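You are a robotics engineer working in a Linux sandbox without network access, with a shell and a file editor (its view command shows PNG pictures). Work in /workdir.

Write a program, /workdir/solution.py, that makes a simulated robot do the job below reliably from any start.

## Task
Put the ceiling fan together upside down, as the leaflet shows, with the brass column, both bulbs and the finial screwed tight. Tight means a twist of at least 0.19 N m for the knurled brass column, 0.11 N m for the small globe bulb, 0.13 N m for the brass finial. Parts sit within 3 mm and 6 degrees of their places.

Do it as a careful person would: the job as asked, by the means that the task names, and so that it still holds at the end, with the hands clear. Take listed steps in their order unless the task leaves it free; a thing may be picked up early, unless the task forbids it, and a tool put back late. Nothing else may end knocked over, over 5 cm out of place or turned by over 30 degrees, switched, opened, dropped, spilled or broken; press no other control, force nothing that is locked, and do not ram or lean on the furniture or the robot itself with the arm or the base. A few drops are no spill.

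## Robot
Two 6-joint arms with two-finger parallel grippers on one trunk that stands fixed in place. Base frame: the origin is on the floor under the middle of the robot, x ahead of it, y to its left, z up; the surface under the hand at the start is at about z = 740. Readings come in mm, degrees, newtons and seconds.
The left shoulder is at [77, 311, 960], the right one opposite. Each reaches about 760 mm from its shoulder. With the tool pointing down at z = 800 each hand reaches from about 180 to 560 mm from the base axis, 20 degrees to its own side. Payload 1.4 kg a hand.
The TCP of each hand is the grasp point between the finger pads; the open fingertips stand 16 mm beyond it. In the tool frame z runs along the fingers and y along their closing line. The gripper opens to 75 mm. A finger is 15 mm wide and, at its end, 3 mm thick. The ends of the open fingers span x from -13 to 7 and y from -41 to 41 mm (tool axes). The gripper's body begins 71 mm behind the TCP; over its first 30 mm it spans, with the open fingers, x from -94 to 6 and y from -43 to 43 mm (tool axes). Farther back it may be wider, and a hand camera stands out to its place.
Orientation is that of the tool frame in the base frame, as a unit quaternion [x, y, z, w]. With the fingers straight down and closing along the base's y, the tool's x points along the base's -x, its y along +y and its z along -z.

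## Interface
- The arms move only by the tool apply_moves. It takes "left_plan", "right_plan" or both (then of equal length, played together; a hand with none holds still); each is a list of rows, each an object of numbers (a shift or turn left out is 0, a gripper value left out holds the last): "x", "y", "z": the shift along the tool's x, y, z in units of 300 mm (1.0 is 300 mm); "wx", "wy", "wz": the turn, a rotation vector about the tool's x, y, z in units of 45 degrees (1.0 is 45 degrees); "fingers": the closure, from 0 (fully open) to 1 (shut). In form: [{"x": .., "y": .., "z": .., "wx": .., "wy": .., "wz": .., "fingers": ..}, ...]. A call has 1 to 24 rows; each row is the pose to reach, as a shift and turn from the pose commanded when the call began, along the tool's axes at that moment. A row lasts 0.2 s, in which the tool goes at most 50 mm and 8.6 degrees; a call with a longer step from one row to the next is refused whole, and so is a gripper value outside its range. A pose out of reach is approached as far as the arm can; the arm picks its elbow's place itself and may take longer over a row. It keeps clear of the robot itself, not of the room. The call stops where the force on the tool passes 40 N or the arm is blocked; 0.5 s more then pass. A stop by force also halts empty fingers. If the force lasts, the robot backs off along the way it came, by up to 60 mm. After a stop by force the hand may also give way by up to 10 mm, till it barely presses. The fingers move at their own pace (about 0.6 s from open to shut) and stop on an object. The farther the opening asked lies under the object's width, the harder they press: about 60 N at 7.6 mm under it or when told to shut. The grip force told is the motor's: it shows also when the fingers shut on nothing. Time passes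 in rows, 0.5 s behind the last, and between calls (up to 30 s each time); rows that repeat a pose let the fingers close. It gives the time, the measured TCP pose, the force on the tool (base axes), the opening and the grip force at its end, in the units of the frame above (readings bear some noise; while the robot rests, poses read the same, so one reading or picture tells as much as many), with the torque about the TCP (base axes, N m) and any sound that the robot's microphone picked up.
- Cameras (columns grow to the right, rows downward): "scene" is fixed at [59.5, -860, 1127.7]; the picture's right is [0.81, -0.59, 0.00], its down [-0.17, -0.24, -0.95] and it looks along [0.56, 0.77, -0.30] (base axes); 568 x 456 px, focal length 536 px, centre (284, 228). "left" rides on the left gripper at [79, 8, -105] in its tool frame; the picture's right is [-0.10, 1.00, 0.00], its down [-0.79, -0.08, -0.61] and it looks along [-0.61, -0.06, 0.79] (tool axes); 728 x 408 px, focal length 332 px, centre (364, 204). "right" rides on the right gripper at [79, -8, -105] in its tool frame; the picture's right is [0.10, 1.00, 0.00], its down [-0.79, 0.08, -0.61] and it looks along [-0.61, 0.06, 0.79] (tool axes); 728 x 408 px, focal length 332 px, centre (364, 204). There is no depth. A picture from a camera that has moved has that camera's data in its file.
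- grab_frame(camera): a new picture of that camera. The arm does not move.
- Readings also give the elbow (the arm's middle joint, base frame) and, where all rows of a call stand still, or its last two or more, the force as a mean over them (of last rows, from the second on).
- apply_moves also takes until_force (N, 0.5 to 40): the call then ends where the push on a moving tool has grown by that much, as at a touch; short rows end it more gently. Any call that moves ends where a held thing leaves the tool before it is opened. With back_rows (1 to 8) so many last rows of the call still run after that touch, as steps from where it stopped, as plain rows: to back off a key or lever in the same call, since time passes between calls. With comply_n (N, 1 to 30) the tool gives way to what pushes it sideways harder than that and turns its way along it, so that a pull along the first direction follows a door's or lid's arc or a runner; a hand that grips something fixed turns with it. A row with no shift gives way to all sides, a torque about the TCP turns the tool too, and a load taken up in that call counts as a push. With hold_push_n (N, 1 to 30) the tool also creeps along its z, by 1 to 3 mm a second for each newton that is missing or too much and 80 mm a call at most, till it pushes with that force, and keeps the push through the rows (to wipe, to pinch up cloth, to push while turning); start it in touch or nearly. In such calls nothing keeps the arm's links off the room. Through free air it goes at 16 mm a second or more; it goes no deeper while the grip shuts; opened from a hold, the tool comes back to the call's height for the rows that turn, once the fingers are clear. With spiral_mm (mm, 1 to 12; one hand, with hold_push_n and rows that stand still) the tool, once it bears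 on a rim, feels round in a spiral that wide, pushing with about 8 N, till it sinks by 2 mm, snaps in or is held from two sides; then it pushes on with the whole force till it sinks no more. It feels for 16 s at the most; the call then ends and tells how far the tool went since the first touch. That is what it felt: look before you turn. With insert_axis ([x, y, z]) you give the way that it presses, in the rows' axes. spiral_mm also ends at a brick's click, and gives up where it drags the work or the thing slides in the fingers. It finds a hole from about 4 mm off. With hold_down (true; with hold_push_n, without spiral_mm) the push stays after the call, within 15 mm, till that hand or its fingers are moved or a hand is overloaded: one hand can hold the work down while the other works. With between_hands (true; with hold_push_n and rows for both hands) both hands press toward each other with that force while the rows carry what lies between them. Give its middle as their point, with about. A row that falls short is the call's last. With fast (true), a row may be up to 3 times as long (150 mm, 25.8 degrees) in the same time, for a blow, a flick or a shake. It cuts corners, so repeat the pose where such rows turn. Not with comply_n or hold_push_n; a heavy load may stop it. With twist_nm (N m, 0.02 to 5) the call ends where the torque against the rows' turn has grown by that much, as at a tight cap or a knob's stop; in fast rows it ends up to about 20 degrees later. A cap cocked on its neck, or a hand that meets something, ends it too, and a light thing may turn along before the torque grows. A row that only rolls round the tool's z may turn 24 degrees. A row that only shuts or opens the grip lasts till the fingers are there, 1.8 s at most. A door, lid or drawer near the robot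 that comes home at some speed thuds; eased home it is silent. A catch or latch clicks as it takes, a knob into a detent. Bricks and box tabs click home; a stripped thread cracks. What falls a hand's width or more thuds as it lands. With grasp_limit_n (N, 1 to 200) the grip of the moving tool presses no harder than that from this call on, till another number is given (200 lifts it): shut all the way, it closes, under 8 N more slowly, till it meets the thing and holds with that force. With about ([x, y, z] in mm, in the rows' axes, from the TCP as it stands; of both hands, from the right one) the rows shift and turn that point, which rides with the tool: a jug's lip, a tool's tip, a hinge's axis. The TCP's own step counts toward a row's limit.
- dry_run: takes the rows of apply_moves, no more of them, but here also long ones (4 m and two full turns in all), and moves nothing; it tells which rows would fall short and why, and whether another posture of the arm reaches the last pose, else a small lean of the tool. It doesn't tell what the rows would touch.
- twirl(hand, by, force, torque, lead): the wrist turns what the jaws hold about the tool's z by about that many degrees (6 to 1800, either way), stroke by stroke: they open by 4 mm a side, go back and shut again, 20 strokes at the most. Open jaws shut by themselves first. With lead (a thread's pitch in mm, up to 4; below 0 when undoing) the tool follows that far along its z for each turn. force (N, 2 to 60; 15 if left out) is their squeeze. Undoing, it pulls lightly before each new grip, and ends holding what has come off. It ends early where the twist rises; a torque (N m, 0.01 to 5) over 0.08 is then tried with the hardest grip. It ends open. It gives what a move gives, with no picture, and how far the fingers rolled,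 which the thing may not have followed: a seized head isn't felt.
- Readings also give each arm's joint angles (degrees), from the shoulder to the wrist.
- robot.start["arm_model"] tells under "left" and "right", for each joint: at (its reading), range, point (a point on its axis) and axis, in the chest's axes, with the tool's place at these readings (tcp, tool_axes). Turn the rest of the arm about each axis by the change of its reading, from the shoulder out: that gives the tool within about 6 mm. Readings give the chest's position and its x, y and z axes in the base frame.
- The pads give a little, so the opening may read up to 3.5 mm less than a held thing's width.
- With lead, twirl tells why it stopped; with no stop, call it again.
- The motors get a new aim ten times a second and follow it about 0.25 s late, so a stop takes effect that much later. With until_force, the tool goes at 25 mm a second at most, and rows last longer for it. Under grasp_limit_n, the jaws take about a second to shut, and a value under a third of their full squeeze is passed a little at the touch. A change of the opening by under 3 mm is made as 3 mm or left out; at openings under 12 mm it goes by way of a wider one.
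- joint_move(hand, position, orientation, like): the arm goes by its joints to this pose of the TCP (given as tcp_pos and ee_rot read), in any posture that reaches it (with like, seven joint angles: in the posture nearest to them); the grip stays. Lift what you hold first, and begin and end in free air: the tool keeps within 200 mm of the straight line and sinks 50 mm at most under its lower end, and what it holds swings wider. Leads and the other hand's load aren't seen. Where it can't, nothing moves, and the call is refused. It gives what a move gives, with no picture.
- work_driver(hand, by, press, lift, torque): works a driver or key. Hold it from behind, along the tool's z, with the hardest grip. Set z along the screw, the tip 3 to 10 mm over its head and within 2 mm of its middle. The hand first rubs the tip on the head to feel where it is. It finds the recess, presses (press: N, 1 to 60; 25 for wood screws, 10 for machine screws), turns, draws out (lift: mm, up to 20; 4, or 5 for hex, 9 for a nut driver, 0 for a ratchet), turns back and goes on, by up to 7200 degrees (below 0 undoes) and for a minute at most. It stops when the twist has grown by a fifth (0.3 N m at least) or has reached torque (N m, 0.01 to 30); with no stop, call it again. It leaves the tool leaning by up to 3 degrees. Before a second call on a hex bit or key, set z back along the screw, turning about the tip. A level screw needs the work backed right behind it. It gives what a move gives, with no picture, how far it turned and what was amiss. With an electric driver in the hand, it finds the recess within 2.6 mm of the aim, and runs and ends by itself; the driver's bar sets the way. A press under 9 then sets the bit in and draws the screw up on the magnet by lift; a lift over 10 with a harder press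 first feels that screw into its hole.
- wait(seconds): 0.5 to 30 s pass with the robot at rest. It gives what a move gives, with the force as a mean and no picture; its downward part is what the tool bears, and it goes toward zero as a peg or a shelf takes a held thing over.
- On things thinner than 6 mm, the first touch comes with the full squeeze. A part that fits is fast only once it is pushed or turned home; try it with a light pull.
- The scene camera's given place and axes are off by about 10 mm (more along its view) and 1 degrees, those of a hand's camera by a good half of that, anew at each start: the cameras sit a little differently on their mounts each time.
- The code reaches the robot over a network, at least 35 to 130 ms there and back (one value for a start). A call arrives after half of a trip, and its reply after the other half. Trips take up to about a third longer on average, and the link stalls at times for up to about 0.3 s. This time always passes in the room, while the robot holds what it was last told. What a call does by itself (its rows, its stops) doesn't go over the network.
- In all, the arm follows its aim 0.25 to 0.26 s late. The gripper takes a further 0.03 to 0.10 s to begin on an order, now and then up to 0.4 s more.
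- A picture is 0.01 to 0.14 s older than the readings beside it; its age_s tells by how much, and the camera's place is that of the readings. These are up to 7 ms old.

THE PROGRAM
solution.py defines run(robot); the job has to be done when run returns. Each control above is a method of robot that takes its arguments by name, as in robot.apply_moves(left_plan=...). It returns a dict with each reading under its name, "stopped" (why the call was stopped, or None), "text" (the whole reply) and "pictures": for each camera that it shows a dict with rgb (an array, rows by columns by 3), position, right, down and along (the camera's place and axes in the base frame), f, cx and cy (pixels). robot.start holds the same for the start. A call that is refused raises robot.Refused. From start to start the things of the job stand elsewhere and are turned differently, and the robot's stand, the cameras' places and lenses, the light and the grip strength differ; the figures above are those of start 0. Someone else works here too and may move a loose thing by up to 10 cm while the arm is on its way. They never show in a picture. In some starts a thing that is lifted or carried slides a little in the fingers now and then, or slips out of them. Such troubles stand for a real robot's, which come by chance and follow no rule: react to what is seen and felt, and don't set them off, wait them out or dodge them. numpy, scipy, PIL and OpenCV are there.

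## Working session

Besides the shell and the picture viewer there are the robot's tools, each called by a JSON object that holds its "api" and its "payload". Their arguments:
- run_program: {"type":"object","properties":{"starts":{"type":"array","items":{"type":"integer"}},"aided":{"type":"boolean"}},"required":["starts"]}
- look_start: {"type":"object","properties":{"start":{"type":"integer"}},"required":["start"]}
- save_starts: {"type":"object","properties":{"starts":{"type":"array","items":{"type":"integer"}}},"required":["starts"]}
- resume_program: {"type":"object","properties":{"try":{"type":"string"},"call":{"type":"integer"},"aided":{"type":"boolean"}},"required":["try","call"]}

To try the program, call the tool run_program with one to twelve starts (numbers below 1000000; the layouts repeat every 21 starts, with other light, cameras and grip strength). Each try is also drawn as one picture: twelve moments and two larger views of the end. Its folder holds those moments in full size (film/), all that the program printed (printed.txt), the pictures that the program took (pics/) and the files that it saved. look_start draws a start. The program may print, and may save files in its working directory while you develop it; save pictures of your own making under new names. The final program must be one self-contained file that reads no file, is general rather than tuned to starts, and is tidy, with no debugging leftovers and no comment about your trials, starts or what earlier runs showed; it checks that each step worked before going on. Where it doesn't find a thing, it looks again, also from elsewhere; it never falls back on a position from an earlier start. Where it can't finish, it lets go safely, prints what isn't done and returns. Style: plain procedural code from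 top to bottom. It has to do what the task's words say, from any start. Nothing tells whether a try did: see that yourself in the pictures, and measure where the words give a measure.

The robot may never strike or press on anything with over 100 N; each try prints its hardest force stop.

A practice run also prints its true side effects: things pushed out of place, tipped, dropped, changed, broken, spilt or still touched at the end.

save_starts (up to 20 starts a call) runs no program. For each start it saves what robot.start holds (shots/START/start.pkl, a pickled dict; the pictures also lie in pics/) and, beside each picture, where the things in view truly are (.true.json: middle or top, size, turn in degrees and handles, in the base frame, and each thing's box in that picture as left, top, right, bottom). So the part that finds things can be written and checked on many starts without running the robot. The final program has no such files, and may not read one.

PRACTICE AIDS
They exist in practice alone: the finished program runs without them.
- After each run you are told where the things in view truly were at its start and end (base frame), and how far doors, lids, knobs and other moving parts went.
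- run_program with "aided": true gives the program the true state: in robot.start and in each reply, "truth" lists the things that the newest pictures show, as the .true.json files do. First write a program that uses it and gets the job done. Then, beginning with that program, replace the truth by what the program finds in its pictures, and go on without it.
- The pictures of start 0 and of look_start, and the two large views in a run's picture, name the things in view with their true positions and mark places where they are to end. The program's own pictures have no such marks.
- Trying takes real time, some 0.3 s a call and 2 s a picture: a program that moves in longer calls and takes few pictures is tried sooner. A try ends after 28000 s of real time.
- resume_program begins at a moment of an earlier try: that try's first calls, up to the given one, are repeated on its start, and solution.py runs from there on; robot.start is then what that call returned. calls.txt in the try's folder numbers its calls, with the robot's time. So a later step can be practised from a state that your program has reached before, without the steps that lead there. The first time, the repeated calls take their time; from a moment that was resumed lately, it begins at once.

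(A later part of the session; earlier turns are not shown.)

```bash
cd /workdir; cat src/a_*.py src/b_*.py src/c_*.py
```

```text
from functools import lru_cache
from types import SimpleNamespace

import cv2
import numpy as np
from scipy.sparse.csgraph import dijkstra
from scipy.spatial import ConvexHull
from scipy.spatial.transform import Rotation

X, Y, Z = np.eye(3)
job = SimpleNamespace()     # all that is known of the robot and the parts


class Failed(Exception):
    """A step that did not work."""


# ---------------------------------------------------------------- geometry
# Poses are 4 x 4 matrices, or stacks of them; lengths are in mm and angles in degrees.

def length(v):
    return np.linalg.norm(v, axis=-1)


def unit(v):
    v = np.asarray(v, float)
    return v / np.maximum(length(v), 1e-9)[..., None]


def shift(x, y=None, z=None):
    vector = np.asarray(x if y is None else (x, y, z), float)
    pose = np.tile(np.eye(4), vector.shape[:-1] + (1, 1))
    pose[..., :3, 3] = vector
    return pose


def turn(vector, about=None):
    """The rotation by a rotation vector, about the origin or a given point."""
    vector = np.asarray(vector, float)
    pose = shift(0 * vector)
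    matrices = Rotation.from_rotvec(np.radians(vector.reshape(-1, 3))).as_matrix()
    pose[..., :3, :3] = matrices.reshape(vector.shape + (3,))
    return pose if about is None else shift(about) @ pose @ shift(-np.asarray(about))


def spin(axis, angles, about=None):
    return turn(np.multiply.outer(angles, axis), about)


def turn_of(pose):
    return np.degrees(Rotation.from_matrix(pose[..., :3, :3]).as_rotvec())


def nudge(six, about=(0, 0, 0)):
    """A turn about a point and a shift, as one pose."""
    return shift(six[..., :3]) @ turn(six[..., 3:], about)


def six_of(pose):
    return np.concatenate([pose[..., :3, 3], turn_of(pose)], -1)


def inv(pose):
    return np.linalg.inv(pose)


def rotate(pose, vectors):
    return np.asarray(vectors, float) @ pose[..., :3, :3].swapaxes(-1, -2)


def apply(pose, points):
    turned = rotate(pose, points)
    return turned + (pose[..., :3, 3] if np.ndim(points) == 1 else pose[..., None, :3, 3])


def heading(v):
    return np.degrees(np.arctan2(v[..., 1], v[..., 0]))


def toward(angle):
    angle = np.radians(angle)
    return np.stack([np.cos(angle), np.sin(angle), 0 * angle], -1)


def wrap(angle, period=360.0):
    return (angle + period / 2) % period - period / 2


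def angle_between(a, b):
    return np.degrees(np.arccos(np.clip((unit(a) * unit(b)).sum(-1), -1, 1)))


def tool_pose(point, yaw, pitch):
    """Fingers down at pitch 0, and level toward yaw at pitch 90."""
    return shift(point) @ spin(Z, yaw) @ spin(Y, 180 - np.asarray(pitch))


# ---------------------------------------------------------------- shapes
# A shape lists what a camera can see of a part: points on its sharp edges
# (place, tangent, both faces' normals, spacing, tone), points on the outline
# of its round bodies, and convex solids that hide what lies behind them.
# The tone is -1 for a body darker than its surroundings, else 0.

def edge_points(a, b, normal_1, normal_2, step, tone):
    count = max(1, int(length(b - a) / step + 0.37))
    along = ((np.arange(count) + 0.5) / count)[:, None]
    rest = np.r_[unit(b - a), normal_1, normal_2, length(b - a) / count, tone]
    return np.hstack([a + along * (b - a), np.tile(rest, (count, 1))])


def hull_planes(points):
    planes = ConvexHull(points).equations
    return planes[np.sort(np.unique(planes.round(4) + 0.0, axis=0, return_index=True)[1])]


def prism(bottom, top, step=3.0, tone=0, solid=True, sides=True):
    """A body between two polygons, both listed anticlockwise from above."""
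    bottom, top = np.asarray(bottom, float), np.asarray(top, float)
    up = unit(np.cross(top - top.mean(0), np.roll(top, -1, 0) - top).sum(0))
    walls = unit(np.cross(np.roll(bottom, -1, 0) - bottom, top - bottom))
    edges = []
    for i, wall in enumerate(walls):
        k = (i + 1) % len(walls)
        edges.append(edge_points(top[i], top[k], wall, up, step, tone))
        edges.append(edge_points(bottom[i], bottom[k], wall, -up, step, tone))
        if sides:
            edges.append(edge_points(bottom[i], top[i], wall, walls[i - 1], step, tone))
    return dict(edges=np.vstack(edges), rounds=[], solids=[np.vstack([bottom, top])] if solid else [])


def rectangle(x0, x1, half_y, z):
    return np.array([[x0, -half_y, z], [x1, -half_y, z], [x1, half_y, z], [x0, half_y, z]], float)


def block(x0, x1, half_y, z0, z1, **options):
    return prism(rectangle(x0, x1, half_y, z0), rectangle(x0, x1, half_y, z1), **options)


def outline(corners, facing=Z, step=2.5):
    """A closed line on a face, such as the mouth of a hole."""
    pairs = zip(corners, np.roll(corners, -1, 0))
    return dict(edges=np.vstack([edge_points(a, b, facing, facing, step, 0) for a, b in pairs]), rounds=[], solids=[])


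def circle(radius, z, normal_1=(0, 1), normal_2=None, step=2.5, tone=0):
    """A round edge; its faces' normals are given as (outward, upward)."""
    count = 4 * max(3, int(1.57 * radius / step + 0.37))
    out = toward(np.arange(count) * 360 / count)
    normals = [out * n[0] + Z * n[1] for n in (normal_1, normal_1 if normal_2 is None else normal_2)]
    rest = np.tile([2 * np.pi * radius / count, tone], (count, 1))
    return dict(edges=np.hstack([out * radius + Z * z, np.cross(Z, out), *normals, rest]), rounds=[], solids=[])


def lathe(profile, sharp=(), step=2.5, tone=0, solid=True):
    """A convex round body from (radius, z) pairs, upward; sharp lists the pairs that are edges."""
    profile = np.asarray(profile, float)
    runs = np.diff(profile, axis=0)
    normals = np.vstack([[0, -1], unit(runs[:, ::-1] * [1, -1]), [0, 1]])
    rows = []
    for start, run, normal in zip(profile, runs, normals[1:]):
        count = max(1, int(length(run) / step + 0.37))
        rows += [np.r_[start + run * (k + 0.5) / count, normal, length(run) / count, tone] for k in range(count)]
    ring = toward(np.arange(0, 360, 22.5))
    corners = np.vstack([ring * max(r, 0.1) + Z * z for r, z in profile])
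    body = dict(edges=np.zeros((0, 14)), rounds=[(np.eye(4), np.array(rows))], solids=[corners] if solid else [])
    return join(body, *[circle(*profile[i], normals[i], normals[i + 1], step, tone) for i in sharp])


def cylinder(radius, z0, z1, **options):
    return lathe([(radius, z0), (radius, z1)], sharp=(0, 1), **options)


def bulk(shape):
    """The shape as an obstacle only, with no lines."""
    return dict(shape, edges=shape["edges"][:0], rounds=[])


def moved(shape, pose):
    edges = shape["edges"].copy()
    edges[:, :12] = rotate(pose, edges[:, :12].reshape(-1, 3)).reshape(-1, 12)
    edges[:, :3] += pose[:3, 3]
    return dict(edges=edges, rounds=[(pose @ at, rows) for at, rows in shape["rounds"]],
                solids=[apply(pose, corners) for corners in shape["solids"]])


def join(*shapes):
    return dict(edges=np.vstack([s["edges"] for s in shapes]), rounds=sum((s["rounds"] for s in shapes), []),
                solids=sum((s["solids"] for s in shapes), []))


def contour(shape, eye):
    """Points, tangents, outward normals, spacings and tones of the shape's lines, and which ones face the eye."""
    edges = shape["edges"]
    sight = unit(eye - edges[:, :3])
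    facing_1, facing_2 = (sight * edges[:, 6:9]).sum(1), (sight * edges[:, 9:12]).sum(1)
    rim = np.minimum(facing_1, facing_2) < 0
    rows = [np.c_[edges[:, :6], edges[:, 6:9] + edges[:, 9:12], edges[:, 12], edges[:, 13] * rim]]
    shown = [np.maximum(facing_1, facing_2) > 0.06]
    for at, profile in shape["rounds"]:
        local = apply(inv(at), eye)
        radius, z, outward, upward = profile[:, :4].T
        cosine = (radius - upward * (local[2] - z) / np.maximum(outward, 1e-3)) / max(np.hypot(*local[:2]), 1e-3)
        for side in (-1, 1):
            angle = np.arctan2(local[1], local[0]) + side * np.arccos(np.clip(cosine, -1, 1))
            out = np.c_[np.cos(angle), np.sin(angle), 0 * angle]
            points = apply(at, out * radius[:, None] + Z * z[:, None])
            normals = rotate(at, out * outward[:, None] + Z * upward[:, None])
            rows.append(np.c_[points, unit(np.cross(normals, eye - points)), normals, profile[:, 4:]])
            shown.append(np.abs(cosine) < 1)
    for centre, radius in shape.get("balls", ()):
        ray, lean = unit(eye - centre), radius / length(eye - centre)
        first = unit(np.cross(ray, [0.3, 0.5, 0.8]))
        normals = toward(np.arange(0, 360, 10)) @ [first, np.cross(ray, first), ray] * np.sqrt(1 - lean ** 2) + lean * ray
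        rows.append(np.c_[centre + radius * normals, unit(np.cross(normals, ray)), normals, np.tile([radius / 6, 0], (36, 1))])
        shown.append(np.ones(36, bool))
    return np.vstack(rows), np.concatenate(shown)


def hulls(shape):
    """The planes, middle and radius of each solid."""
    if "hulls" not in shape:
        shape["hulls"] = [(hull_planes(c), c.mean(0), length(c - c.mean(0)).max()) for c in shape["solids"]]
    return shape["hulls"]


def hidden(points, eye, shape, margin):
    """Which points lie behind the shape's solids, grown by a margin; all in the shape's frame."""
    behind = np.zeros(len(points), bool)
    rays = eye - points
    ways = unit(rays)
    for planes, middle, radius in hulls(shape):
        offset = middle - eye
        near = np.flatnonzero((offset @ offset - (ways @ offset) ** 2 < (radius + margin) ** 2) & ~behind)
        if len(near):
            depth = margin - points[near] @ planes[:, :3].T - planes[:, 3]
            rate = rays[near] @ planes[:, :3].T
            reach = depth / np.where(np.abs(rate) < 1e-9, 1e-9, rate)
            enter = np.where(rate < 0, reach, 0).max(1)
            leave = np.where(rate >= 0, reach, 1).min(1)
            behind[near] = np.maximum(enter, 0) < np.minimum(leave, 1)
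    return behind


def skin(shape, step):
    """Points spread over the faces of the shape's solids."""
    points = []
    for corners in shape["solids"]:
        for a, b, c in corners[ConvexHull(corners).simplices]:
            count = int(2 * max(length(b - a), length(c - a), length(c - b)) / step) + 1
            u, v = np.tril_indices(count + 1)
            points.append(a + np.outer(u, b - a) / count + np.outer(v, c - b) / count)
    points = np.vstack([*shape["solids"], *points])
    return points[np.unique(np.floor(points / step), axis=0, return_index=True)[1]]


# ---------------------------------------------------------------- the parts and the hands
# A round part has its origin at the middle of its lower end, as it sits in the fan.

TABLE, FELT = 740.0, 749.0
SOCKET_AT, SOCKET_TOP, COLLAR_TOP, SPINDLE_TOP, STUD_TOP = 52.0, 85.5, 100.6, 160.0, 172.0
LAMP_AT, LAMP_TOP = 47.1, 24.9
DOWEL = np.array([-190.0, 45, 0])


def motor_shape():
    socket = join(block(-13.7, 13.7, 12.7, 61.9, SOCKET_TOP, tone=-1), outline(rectangle(-9.2, 9.2, 7.8, SOCKET_TOP)))
    return join(bulk(lathe([(66.5, 0), (86.2, 20), (86.2, 43), (70.1, 61.9)])),
                circle(86.2, 29, (1, 0), step=6), circle(86.2, 36.7, (1, 0), step=6),
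                circle(70.1, 61.9, step=5), cylinder(20, 61.9, COLLAR_TOP),
                *[moved(socket, spin(Z, angle) @ shift(SOCKET_AT * X)) for angle in (45, 135, 225, 315)],
                block(-5.87, 5.87, 5.87, COLLAR_TOP, 157.6, tone=-1),
                lathe([(4.4, SPINDLE_TOP), (4.4, STUD_TOP)], sharp=(1,)))


def paddle_shape():
    """Its origin is where the peg leaves the bar, which runs along x."""
    root = 10.7 * toward(np.array([180, 210, 240, 270])) + [63.3, -23.7, 0]
    tip = 34.6 * toward(np.array([270, 292, 315, 338, 360])) + [222.5, -10, 0]
    half = np.vstack([root, tip])
    rim = np.vstack([half, half[::-1] * [1, -1, 1]])
    blade = moved(prism(rim - 3.8 * Z, rim, step=5, sides=False), shift(-0.85 * Z) @ spin(X, 11.6))
    return join(block(-9.6, 126.6, 8.7, 0, 12.4), block(-8, 8, 6.5, -20, 0), blade)


def pan_shape():
    lamp = join(cylinder(10.2, 3, LAMP_TOP, tone=-1), circle(7.4, LAMP_TOP))
    return join(bulk(cylinder(83.3, 0, 3)), circle(83.3, 11.2, (1, 0), (0, 1), step=5), circle(83.3, 0, (1, 0), step=5),
                block(-16, 16, 16, 3, 25.9), outline(rectangle(-6.1, 6.1, 6.1, 25.9)),
                moved(lamp, shift(LAMP_AT * Y)), moved(lamp, shift(-LAMP_AT * Y)))


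def bulb_shape():
    globe = 16 * toward(np.arange(-30, 91, 10))[:, :2] + [0, 38.6]
    body = join(lathe([(5.3, 1), (5.3, 11)], sharp=(0,)), bulk(lathe([(5.3, 11), (6.9, 18.3)])),
                lathe([(6.9, 18.3), globe[0]]), bulk(lathe(globe)))
    return dict(body, balls=[(38.6 * Z, 16)])


def board_shape():
    """The felt board, with the stands and blocks on it; its origin is at the middle of its top."""
    stand = block(-13.9, 13.9, 12.5, 0, 24.4)
    rest = join(block(-14.8, 14.8, 14.8, 0, 15.8), circle(6.6, 15.8))
    return join(block(-245, 245, 520, -9, 0, step=12, solid=False),
                *[moved(stand, shift(-200.3, y, 0)) for y in (-450, -325, 325, 450)],
                moved(rest, shift(-40, -170, 0)), moved(rest, shift(0, -235, 0)),
                moved(bulk(cylinder(4, 0, 8)), shift(DOWEL)))


SHAPES = dict(
    board=board_shape(), motor=motor_shape(), paddle=paddle_shape(), pan=pan_shape(), bulb=bulb_shape(),
    cover=join(lathe([(67.9, 0), (67.9, 2.8), (28.4, 10.8)], step=4), circle(67.9, 2.8, step=5),
               cylinder(27, 10.8, 33.8), circle(9.5, 33.8)),
    column=join(lathe([(12.05, 0), (12.05, 54.3), (10.5, 56)], sharp=(0, 2)), lathe([(2.74, 56), (2.74, 99.5), (1.5, 100.9)])),
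    shade=join(lathe([(77.8, 0), (77.9, 25), (77.3, 45), (70.8, 63), (57.2, 78), (31.1, 87), (18.8, 89.9)],
                     sharp=(0,), step=5), cylinder(18.85, 89.9, 104.1), circle(3.15, 104.1)),
    washer=join(cylinder(17, 0, 8.8, tone=-1), circle(4.1, 8.8)),
    finial=join(lathe([(11.8, 0), (11.8, 14.8), (4.5, 22.6)], sharp=(0,)), circle(4.15, 0, (0, -1)),
                lathe([(4.3, 23.5), (4.3, 28)])))
MIDDLES = dict(board=0 * Z, motor=85 * Z, paddle=80 * X, pan=15 * Z, bulb=36 * Z, cover=20 * Z, column=35 * Z,
               shade=85 * Z, washer=4.4 * Z, finial=9 * Z)
WEIGHTS = dict(paddle=0.9, cover=1.4, pan=1.6, column=0.9, bulb=0.2, shade=1.4, washer=0.1, finial=0.4)


def kind_of(name):
    return name.split()[0]


def mirror(hand):
    return np.array([1, 1 if hand == "left" else -1, 1])


def nominal_mount(hand):
    """The pose of the hand's camera in the tool's frame."""
    side = mirror(hand)[1]
    mount = shift(79, 8 * side, -105)
    axes = np.c_[[-0.1 * side, 1, 0], [-0.79, -0.08 * side, -0.61], [-0.61, -0.06 * side, 0.79]]
    mount[:3, :3] = Rotation.from_matrix(axes).as_matrix()
    return mount


def finger_outline(hand, opening):
    """The lines of the open fingers as the hand's own camera sees them, each with the finger on one side."""
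    runs = [(1, [(4.8, 2, 15.9), (4.8, 6.9, -11.1), (5, 21.8, -47.1), (3.4, 23.8, -51), (2.7, 24.2, -65)]),
            (1, [(-46.1, 1, -28.1), (-8.4, -1, 13.7), (5, -0.4, 16.9)]),
            (1, [(5.7, -31.6, -63.3), (5.5, -9.5, -63.2)]),
            (-1, [(-62, -25.8, -61.4), (5.4, -25.5, -61.4), (5.6, -25.4, -53.5), (5.3, -8, -11.2), (5, -3.5, 15.4),
                  (4.3, -1.2, 17.5), (-8.2, -0.6, 14.8), (-56, -3.3, -39.2)]),
            (0, [(-1.7, -17.9, -69.8), (-1.7, 1.9, -69.8)])]
    edges = []
    for side, corners in runs:
        corners = (np.array(corners) + Y * side * opening / 2) * mirror(hand)
        for a, b in zip(corners, corners[1:]):
            sight = unit(nominal_mount(hand)[:3, 3] - a)
            out = unit(np.cross(sight, b - a)) * mirror(hand)[1]
            edges.append(edge_points(a, b, unit(out + sight), unit(out - sight), 2.5, -1))
    return dict(edges=np.vstack(edges), rounds=[], solids=[])


@lru_cache(maxsize=None)
def gripper_shape(opening):
    """The fingers and the gripper's body, in the tool's frame."""
    sections = np.array([[(x, y, z) for x in (back, 5.5) for y in (0, thick)] for z, back, thick in
                         [(16, -9, 2.5), (-11, -31, 7), (-35, -53, 17), (-50, -80, 24), (-62, -94, 25.5)]])
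    pieces = [np.vstack(pair) + Y * opening / 2 for pair in (sections[:2], sections[1:4], sections[3:])]
    body = block(-94, 6, 45, -101, -62)
    return dict(bulk(body), solids=pieces + [piece * [1, -1, 1] for piece in pieces] + body["solids"])


def wrist_shape(hand):
    """The gripper's motor and the camera on its rod, in the tool's frame."""
    return bulk(join(moved(cylinder(32, -200, -101), shift(-44 * X)), block(-15, 85, 10, -140, -115),
                     moved(block(-12, 12, 12, -24, -1.5), nominal_mount(hand))))


WRISTS = {hand: wrist_shape(hand) for hand in ("left", "right")}
ARM_SHAPES = {1: bulk(block(-35, 35, 45, 0, 300)), 3: bulk(block(-80, 35, 38, -30, 105)),
              2: bulk(prism(rectangle(-95, 35, 45, -35), rectangle(-95, -25, 42, 280)))}
```

```bash
cd /workdir; cat src/d_*.py src/e_*.py src/f_*.py
```

```text
# ---------------------------------------------------------------- fitting shapes to pictures
# Poses here are in the camera's frame. Blinds are the (shape, pose, margin) of what may hide a shape.

def prepare(picture):
    """Adds what the edge search needs to a camera's picture."""
    smooth = cv2.GaussianBlur(picture["rgb"].astype(np.float32), (0, 0), 0.7)
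    channels = cv2.transform(smooth, np.array([[1 / 3, 1 / 3, 1 / 3], [1, -1, 0], [0, 1, -1]]))
    slopes = [cv2.Sobel(channels, cv2.CV_32F, *d, scale=0.125) for d in ((1, 0), (0, 1))]
    return dict(rgb=smooth, floor=1.5 + 0.025 * channels[..., 0], slopes=slopes, f=picture["f"],
                centre=np.array([picture["cx"], picture["cy"]]) - 0.5)


def project(picture, points):
    return points[..., :2] / np.maximum(points[..., 2:], 1.0) * picture["f"] + picture["centre"]


def inside(picture, pixels, border=3):
    height, width = picture["floor"].shape
    return ((pixels > border) & (pixels < [width - 1 - border, height - 1 - border])).all(-1)


def sample(image, pixels):
    pixels = pixels.astype(np.float32)
    return cv2.remap(image, pixels[..., 0], pixels[..., 1], cv2.INTER_LINEAR, borderMode=cv2.BORDER_REPLICATE)


def visible_lines(picture, shape, pose, blinds):
    """The points on the shape's lines that the picture can show; their tangents keep the shape on one side."""
    rows, shown = contour(shape, inv(pose)[:3, 3])
    points = apply(pose, rows[:, :3])
    keep = np.flatnonzero(shown & (points[:, 2] > 25) & inside(picture, project(picture, points)))
    for other, other_pose, margin in [(shape, pose, -0.4), *blinds]:
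        back = inv(other_pose)
        keep = keep[~hidden(apply(back, points[keep]), back[:3, 3], other, margin)]
    rows = rows[keep]
    side = (np.cross(rows[:, 3:6], rows[:, :3] - inv(pose)[:3, 3]) * rows[:, 6:9]).sum(1)
    lines = dict(points=rows[:, :3], tangents=rows[:, 3:6] * np.where(side < 0, -1, 1)[:, None], tones=rows[:, 10])
    return dict(lines, weights=np.minimum(1, length(trace(picture, lines, pose)[1]) * rows[:, 9] / 4))


def trace(picture, lines, pose):
    """The pixels of the lines' points, and their outward normals, as long as a millimetre of line."""
    points = apply(pose, lines["points"])
    pixels = project(picture, points)
    along = project(picture, points + rotate(pose, lines["tangents"])) - pixels
    return pixels, along[..., ::-1] * [1, -1]


def edge_candidates(picture, pixels, normals, tones, reach):
    """Offsets along each normal at which the contrast peaks, and how much each is like such an edge."""
    steps = np.arange(-reach - 1, reach + 1.1, 1.0)
    pixels = pixels[:, None] + steps[:, None] * normals[:, None]
    slope_x, slope_y = (sample(slope, pixels) for slope in picture["slopes"])
    across = slope_x * normals[:, None, :1] + slope_y * normals[:, None, 1:]
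    contrast = length(across)
    aligned = contrast ** 2 / ((slope_x ** 2 + slope_y ** 2).sum(2) + 0.3)
    likeness = contrast ** 2 / (contrast ** 2 + sample(picture["floor"], pixels) ** 2) * aligned ** 4
    likeness *= np.where(across[..., 0] * tones[:, None] > 0, 0.15, 1.0)
    before, here, after = contrast[:, :-2], contrast[:, 1:-1], contrast[:, 2:]
    peak = (here > before) & (here >= after)
    offsets = steps[1:-1] + peak * 0.5 * (before - after) / np.minimum(before - 2 * here + after, -1e-6)
    return offsets, peak * likeness[:, 1:-1] * np.sqrt(here / (here.max(1, keepdims=True) + 1e-6))


def edge_distances(picture):
    """For 24 directions, each pixel's distance to an edge that gets lighter that way; then to one of either sense."""
    if "distances" not in picture:
        slopes = [(slope * (100 / picture["floor"][..., None])).astype(np.int16) for slope in picture["slopes"]]
        rows, columns = np.nonzero(cv2.Canny(*slopes, 60, 110, L2gradient=True))
        slope = np.stack([s[rows, columns] for s in picture["slopes"]], -1)
        strongest = slope[np.arange(len(rows)), length(slope).argmax(1)]
        direction = heading(strongest) + 180 * ((strongest * slope[:, 0]).sum(1) < 0)
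        maps = []
        for angle in range(0, 360, 15):
            blank, these = np.ones(picture["floor"].shape, np.uint8), np.abs(wrap(direction - angle)) < 16
            blank[rows[these], columns[these]] = 0
            maps.append(cv2.convertScaleAbs(cv2.distanceTransform(blank, cv2.DIST_L2, 3).clip(0, 60), alpha=4))
        picture["distances"] = np.stack(maps + [np.minimum(maps[k], maps[k - 12]) for k in range(24)])
    return picture["distances"]


def overlap(picture, lines, poses, slack):
    """The share of the lines that lies within about slack pixels of a like edge, for each of the poses."""
    pixels, normals = trace(picture, lines, poses)
    seen = inside(picture, pixels)
    layer = np.round(heading(normals) / 15).astype(int) % 24 + 24 * (lines["tones"] == 0)
    columns, rows = np.moveaxis(np.round(pixels).astype(int) * seen[..., None], -1, 0)
    closeness = np.exp(-0.5 * (np.arange(256) / 4 / slack) ** 2)[edge_distances(picture)[layer, rows, columns]]
    return np.where(seen, closeness, 0.25) @ lines["weights"] / lines["weights"].sum()


def pixel_rates(picture, lines, pose, middle):
    """How far each line point moves along its normal as the shape is nudged about its middle."""
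    pixels, normals = trace(picture, lines, pose)
    probes = project(picture, apply(nudge(0.01 * np.eye(6), middle) @ pose, lines["points"]))
    return pixels, unit(normals), 100 * ((probes - pixels) * unit(normals)).sum(-1).T


def search(picture, lines, pose, middle, prior, blur):
    """The likeliest nudges of the shape, by drawing from the prior and closing in on the best draws."""
    some = {key: values[::1 + len(values) // 90] for key, values in lines.items()}
    root, dice = np.linalg.cholesky(prior), np.random.default_rng(0)
    parents, scale = np.zeros((1, 6)), 1.3
    while True:
        draws = parents[np.arange(900) % len(parents)] + dice.normal(size=(900, 6)) * scale
        draws[:len(parents)] = parents
        slack = max(1.3, 0.3 * blur * scale)
        scores = 40 * overlap(picture, some, nudge(draws @ root.T, middle) @ pose, slack) - (draws ** 2).sum(1) / 2
        order = np.argsort(-scores)
        if blur * scale < 2:
            return draws[order[:8]].mean(0) @ root.T
        parents, scale = draws[order[:int(6 + 40 * scale)]], scale * 0.45


def align(picture, shape, pose, middle, prior, blinds):
    """Nudges a shape onto the picture's edges, given the covariance of that nudge.

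    Returns the nudge, its new covariance, the amount of line in view and the share of it that matches.
    """
    six, firmness = np.zeros(6), np.linalg.inv(prior)
    lines = visible_lines(picture, shape, pose, blinds)
    if lines["weights"].sum() < 4:
        return six, prior, 0.0, 0.0
    rates = pixel_rates(picture, lines, pose, middle)[2]
    blur = np.sqrt(np.average(((rates @ prior) * rates).sum(1), weights=lines["weights"]))
    if blur > 1.5:
        six = search(picture, lines, pose, middle, prior, blur)
    for stage, width in enumerate((2.0, 1.3, 0.9, 0.7)):
        now = nudge(six, middle) @ pose
        if stage in (0, 2):
            lines = visible_lines(picture, shape, now, blinds)
        if lines["weights"].sum() < 4:
            return 0 * six, prior, 0.0, 0.0
        pixels, normals, rates = pixel_rates(picture, lines, now, middle + six[:3])
        offsets, likeness = edge_candidates(picture, pixels, normals, lines["tones"], int(2.5 * width + 1.5))
        step = np.zeros(6)
        for _ in range(5):
            share = likeness * np.exp(-0.5 * ((offsets - (rates @ step)[:, None]) / width) ** 2)
            total = share.sum(1)
            aims = (share * offsets).sum(1) / (total + 1e-9)
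            trust = lines["weights"] * total / (total + 0.2) / (0.5 + width ** 2)
            normal = firmness + rates.T @ (rates * trust[:, None])
            step = np.linalg.solve(normal, rates.T @ (aims * trust) - firmness @ six)
        six = np.r_[six[:3] + step[:3], turn_of(turn(step[3:]) @ turn(six[3:]))]
    return six, np.linalg.inv(normal), lines["weights"].sum(), np.average(total.clip(0, 1), weights=lines["weights"])


# ---------------------------------------------------------------- the arms' joints
# Both arms are alike. Each link has an offset and an axis; the fifth angle counts from straight ahead.

HANDS = ("left", "right")
SHOULDERS = dict(left=np.array([60.0, 300, 960]), right=np.array([60.0, -300, 960]))
LINKS = [(0 * X, Z), (20 * X, Y), (264 * Z, Y), (245 * Z - 60 * X, Y), (74.2 * Z, X), (0 * X, Z)]
TOOL = np.array([44, 0, 166.1])
LOWEST, HIGHEST = np.array([-120, -88, 22, -88, -88, -118]), np.array([120, 118, 175, 88, 88, 118])


def link_poses(hand, angles):
    """The poses of the six links and the tool."""
    poses = [shift(SHOULDERS[hand])]
    for k, (offset, axis) in enumerate(LINKS):
        poses.append(poses[-1] @ shift(offset) @ spin(axis, angles[..., k]))
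    return np.stack(poses[1:] + [poses[-1] @ shift(TOOL)], -3)


def joint_angles(hand, tool):
    """The angles that give this pose of the tool; out of reach, the elbow comes out straight."""
    wrist = apply(tool, -TOOL) - SHOULDERS[hand]
    swing = heading(wrist)
    axes = spin(Z, -swing) @ tool
    lean = np.arctan2(axes[..., 0, 2], axes[..., 2, 2])
    out = length(wrist[..., :2]) - 20 - 74.2 * np.sin(lean)
    up = wrist[..., 2] - 74.2 * np.cos(lean)
    upper, fore = 264, np.hypot(60, 245)
    elbow = np.arccos(np.clip((out ** 2 + up ** 2 - upper ** 2 - fore ** 2) / (2 * upper * fore), -1, 1))
    shoulder = np.arctan2(out, up) - np.arctan2(fore * np.sin(elbow), upper + fore * np.cos(elbow))
    elbow = elbow + np.arctan2(60, 245)
    angles = [np.radians(swing), shoulder, elbow, lean - shoulder - elbow,
              -np.arcsin(np.clip(axes[..., 1, 2], -1, 1)), np.arctan2(axes[..., 1, 0], axes[..., 1, 1])]
    return wrap(np.degrees(np.stack(angles, -1)))


def joint_axes(poses):
    return np.stack([rotate(poses[..., k, :, :], axis) for k, (_, axis) in enumerate(LINKS)], -2)


def joint_torques(poses, point, force, moment=0 * Z):
    """What a force (N) at a point and a moment (N m) come to at each joint."""
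    levers = (np.asarray(point)[..., None, :] - poses[..., :6, :3, 3]) / 1000
    return (joint_axes(poses) * (np.cross(levers, force) + moment)).sum(-1)


# ---------------------------------------------------------------- keeping track
# One Kalman filter holds the errors of both arms, of the cameras' mounts and of every part's pose.
# Each frame rides on a parent: the world, a hand or another part. Its error is a nudge about its
# middle along the parent's axes. An arm's errors are, per joint, an offset, a flex under load
# and a play that changes as it moves, and then a shift of its shoulder.

ARM_MEAN = np.r_[np.zeros(6), [0, 0.02, 0.04, 0.5, 1.2, 0.3], np.zeros(9)]
PLAY = np.array([0.06, 0.06, 0.08, 0.15, 0.15, 0.15])
ARM_SPREAD = np.r_[[0.5, 0.6, 0.6, 3, 1.5, 2], [0.01, 0.04, 0.08, 0.3, 0.7, 0.5], PLAY, [8, 6, 6]]


def reserve(name, spread):
    """Gives a name its share of the filter, with errors that are independent of all others."""
    if name not in job.slots:
        job.slots[name] = slice(len(job.cov), len(job.cov) + len(spread))
        job.cov = np.pad(job.cov, (0, len(spread)))
    slot = job.slots[name]
    job.cov[slot] = job.cov[:, slot] = 0
    job.cov[slot, slot] = np.diag(np.square(spread))


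def attach(name, parent, pose, spread):
    """Says where a frame is on its parent, and how far off that may be."""
    job.frames[name] = (parent, pose)
    reserve(name, spread)


def loosen(name, spread):
    """Allows for a frame having moved by about so much."""
    slot = job.slots[name]
    job.cov[slot, slot] += np.diag(np.square(spread))


def middle_of(name):
    return MIDDLES.get(kind_of(name), 0 * Z)


def parts():
    return [name for name in job.frames if kind_of(name) in SHAPES]


def riders(parent):
    return [name for name in parts() if job.frames[name][0] == parent]


def load_torques(hand, poses):
    """The joint torques from the weight of what the hand holds."""
    torques = 0 * poses[..., :6, 0, 0]
    for name in riders(hand):
        point = apply(poses[..., 6, :, :] @ job.frames[name][1], middle_of(name))
        torques = torques + joint_torques(poses, point, -WEIGHTS[kind_of(name)] * Z)
    return torques


def weight_torques(hand, angles):
    """The joint torques from the weight of the arm and its load."""
    poses = link_poses(hand, angles)
    return (load_torques(hand, poses) + joint_torques(poses, apply(poses[..., 6, :, :], [-35, 0, -120]), -9 * Z)
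            + joint_torques(poses, poses[..., 3, :3, 3], -12 * Z) * [1, 1, 1, 0, 0, 0])


def angle_errors(hand, angles):
    offsets, flex, play = job.errors[hand][:18].reshape(3, 6)
    return offsets + flex * weight_torques(hand, angles) + play


def true_links(hand, angles):
    """Where the links truly are when the joints read these angles."""
    return shift(job.errors[hand][18:]) @ link_poses(hand, angles + angle_errors(hand, angles))


def angles_for(hand, tool):
    """What the joints have to read for the tool to be truly at this pose."""
    angles = joint_angles(hand, shift(-job.errors[hand][18:]) @ tool)
    return angles - angle_errors(hand, angles - job.errors[hand][:6])


def twist_map(pose):
    """Turns a small nudge along a pose's axes and about its origin into one in the base frame."""
    axes = pose[:3, :3]
    return np.block([[axes, np.radians(np.cross(pose[:3, 3], axes.T)).T], [0 * axes, axes]])


def pose_of_frame(name):
    if name in HANDS:
        return true_links(name, job.angles[name])[6]
    return np.eye(4) if name == "world" else pose_of_frame(job.frames[name][0]) @ job.frames[name][1]


def rates_of(name):
    """How a frame moves with each error in the filter."""
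    if name == "world":
        return np.zeros((6, len(job.cov)))
    if name in HANDS:
        poses, rates = true_links(name, job.angles[name]), rates_of("world")
        twists = np.c_[np.radians(np.cross(poses[:6, :3, 3], joint_axes(poses))), joint_axes(poses)].T
        rates[:, job.slots[name]] = np.c_[twists, twists * weight_torques(name, job.angles[name]), twists, np.eye(6, 3)]
        return rates
    parent, pose = job.frames[name]
    rates = rates_of(parent)
    rates[:, job.slots[name]] = twist_map(pose_of_frame(parent) @ shift(apply(pose, middle_of(name))))
    return rates


def correct(errors):
    for hand in HANDS:
        job.errors[hand] = job.errors[hand] + errors[job.slots[hand]]
    for name, (parent, pose) in job.frames.items():
        job.frames[name] = (parent, nudge(errors[job.slots[name]], apply(pose, middle_of(name))) @ pose)


def take_readings(reply):
    """Notes a reply's readings. The finely read TCP sharpens the rounded angles."""
    job.reply = reply
    for hand in HANDS:
        read = np.delete(reply[hand + "_joint angles"], 2) - [0, 0, 0, 0, 90, 0]
        angles = read * ([-1, 1, 1, 1, -1, -1] if hand == "left" else 1)
        poses = link_poses(hand, angles)
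        rates = np.radians(np.cross(joint_axes(poses), poses[6, :3, 3] - poses[:6, :3, 3]))
        angles += rates @ np.linalg.solve(rates.T @ rates + np.eye(3), reply[hand + "_tcp_pos"] - poses[6, :3, 3])
        kept = np.exp(-max(0, np.abs(angles - job.angles.get(hand, angles)).max() - 0.2) / 12)
        play = job.slots[hand].start + np.arange(12, 18)
        job.errors[hand][12:18] *= kept
        job.cov[play] *= kept
        job.cov[:, play] *= kept
        job.cov[play, play] += (1 - kept ** 2) * PLAY ** 2
        job.angles[hand] = angles


def opening_of(hand):
    return int(round(job.reply[hand + "_opening"]))


def bodies_of(hand, opening=None):
    """The shapes that move with an arm, each with the number of its link and its pose on that link."""
    gripper = gripper_shape(opening_of(hand) if opening is None else int(opening))
    return ([(shape, link, np.eye(4)) for link, shape in [*ARM_SHAPES.items(), (6, WRISTS[hand]), (6, gripper)]]
            + [(SHAPES[kind_of(name)], 6, job.frames[name][1]) for name in riders(hand)])


def arm_shapes(hand):
    links = true_links(hand, job.angles[hand])
    return [(shape, links[link] @ pose) for shape, link, pose in bodies_of(hand)[:5]]


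def blinds_for(camera, name):
    """What may hide a part from a camera, in the base frame."""
    blinds = [(SHAPES[kind_of(other)], pose_of_frame(other), -0.4) for other in parts() if other != name]
    for hand in HANDS:
        blinds += [(*arm_shapes(hand)[4], 1.0)] if hand == camera else [(*body, 2.0) for body in arm_shapes(hand)]
    return blinds


def view_of(camera, name):
    """A part's shape, its pose and its blinds, in the camera's frame. A hand's name means its fingers."""
    back = inv(pose_of_frame(camera + " camera"))
    if name in HANDS:
        return finger_outline(name, opening_of(name)), back @ pose_of_frame(name), []
    blinds = [(shape, back @ pose, margin) for shape, pose, margin in blinds_for(camera, name)]
    return SHAPES[kind_of(name)], back @ pose_of_frame(name), blinds


def fit(picture, camera, name):
    """Fits a part to the picture within what is known of its place, and learns nothing yet."""
    shape, pose, blinds = view_of(camera, name)
    middle = apply(pose, middle_of(name))
    rates = inv(twist_map(pose_of_frame(camera + " camera") @ shift(middle)))
    rates = rates @ (rates_of(name) - rates_of(camera + " camera"))
    ray, far = unit(middle), length(middle)
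    prior = rates @ job.cov @ rates.T + np.diag([(0.0006 * far) ** 2] * 3 + [0.25 ** 2] * 3)
    prior[:3, :3] += np.outer(ray, ray) * (0.005 * far) ** 2
    six, posterior, amount, share = align(picture, shape, pose, middle, prior, blinds)
    return SimpleNamespace(six=six, gain=job.cov @ rates.T @ inv(prior), narrowed=prior - posterior, amount=amount,
                           share=share, evidence=amount * (share - 0.3) - six @ inv(prior) @ six / 8)


def sight(picture, camera, name, enough=0.4):
    """Looks for a part about where it should be, and learns from it if it is there."""
    for attempt in range(2):
        seen = fit(picture, camera, name)
        if seen.share < enough:
            break
        correct(seen.gain @ seen.six)
        if attempt or max(length(seen.six[:3]) / 8, length(seen.six[3:]) / 4) < 1:
            job.cov = job.cov - seen.gain @ seen.narrowed @ seen.gain.T
            job.cov = (job.cov + job.cov.T) / 2
            break
    return seen


def try_places(picture, camera, name, places, favour=0.0):
    """Attaches a part at that (parent, pose, spread) which fits the picture best, and returns the fit.

    The first place is favoured by a share of its lines.
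    """
    fits = []
    for place in places:
        attach(name, *place)
        fits.append(fit(picture, camera, name))
    best = int(np.argmax([seen.evidence + favour * seen.amount * (seen is fits[0]) for seen in fits]))
    attach(name, *places[best])
    return fits[best]


def begin_tracking(start):
    job.slots, job.frames, job.angles, job.cov = {}, {}, {}, np.zeros((0, 0))
    job.errors = {hand: ARM_MEAN.copy() for hand in HANDS}
    for hand in HANDS:
        reserve(hand, ARM_SPREAD)
        attach(hand + " camera", hand, nominal_mount(hand), [5, 4, 6, 0.45, 0.45, 0.45])
    attach("board", "world", shift(560, -25, FELT), [45, 45, 0.2, 0.1, 0.1, 2])
    take_readings(start)
    for hand in HANDS:
        sight(prepare(start["pictures"][hand]), hand, hand)
```

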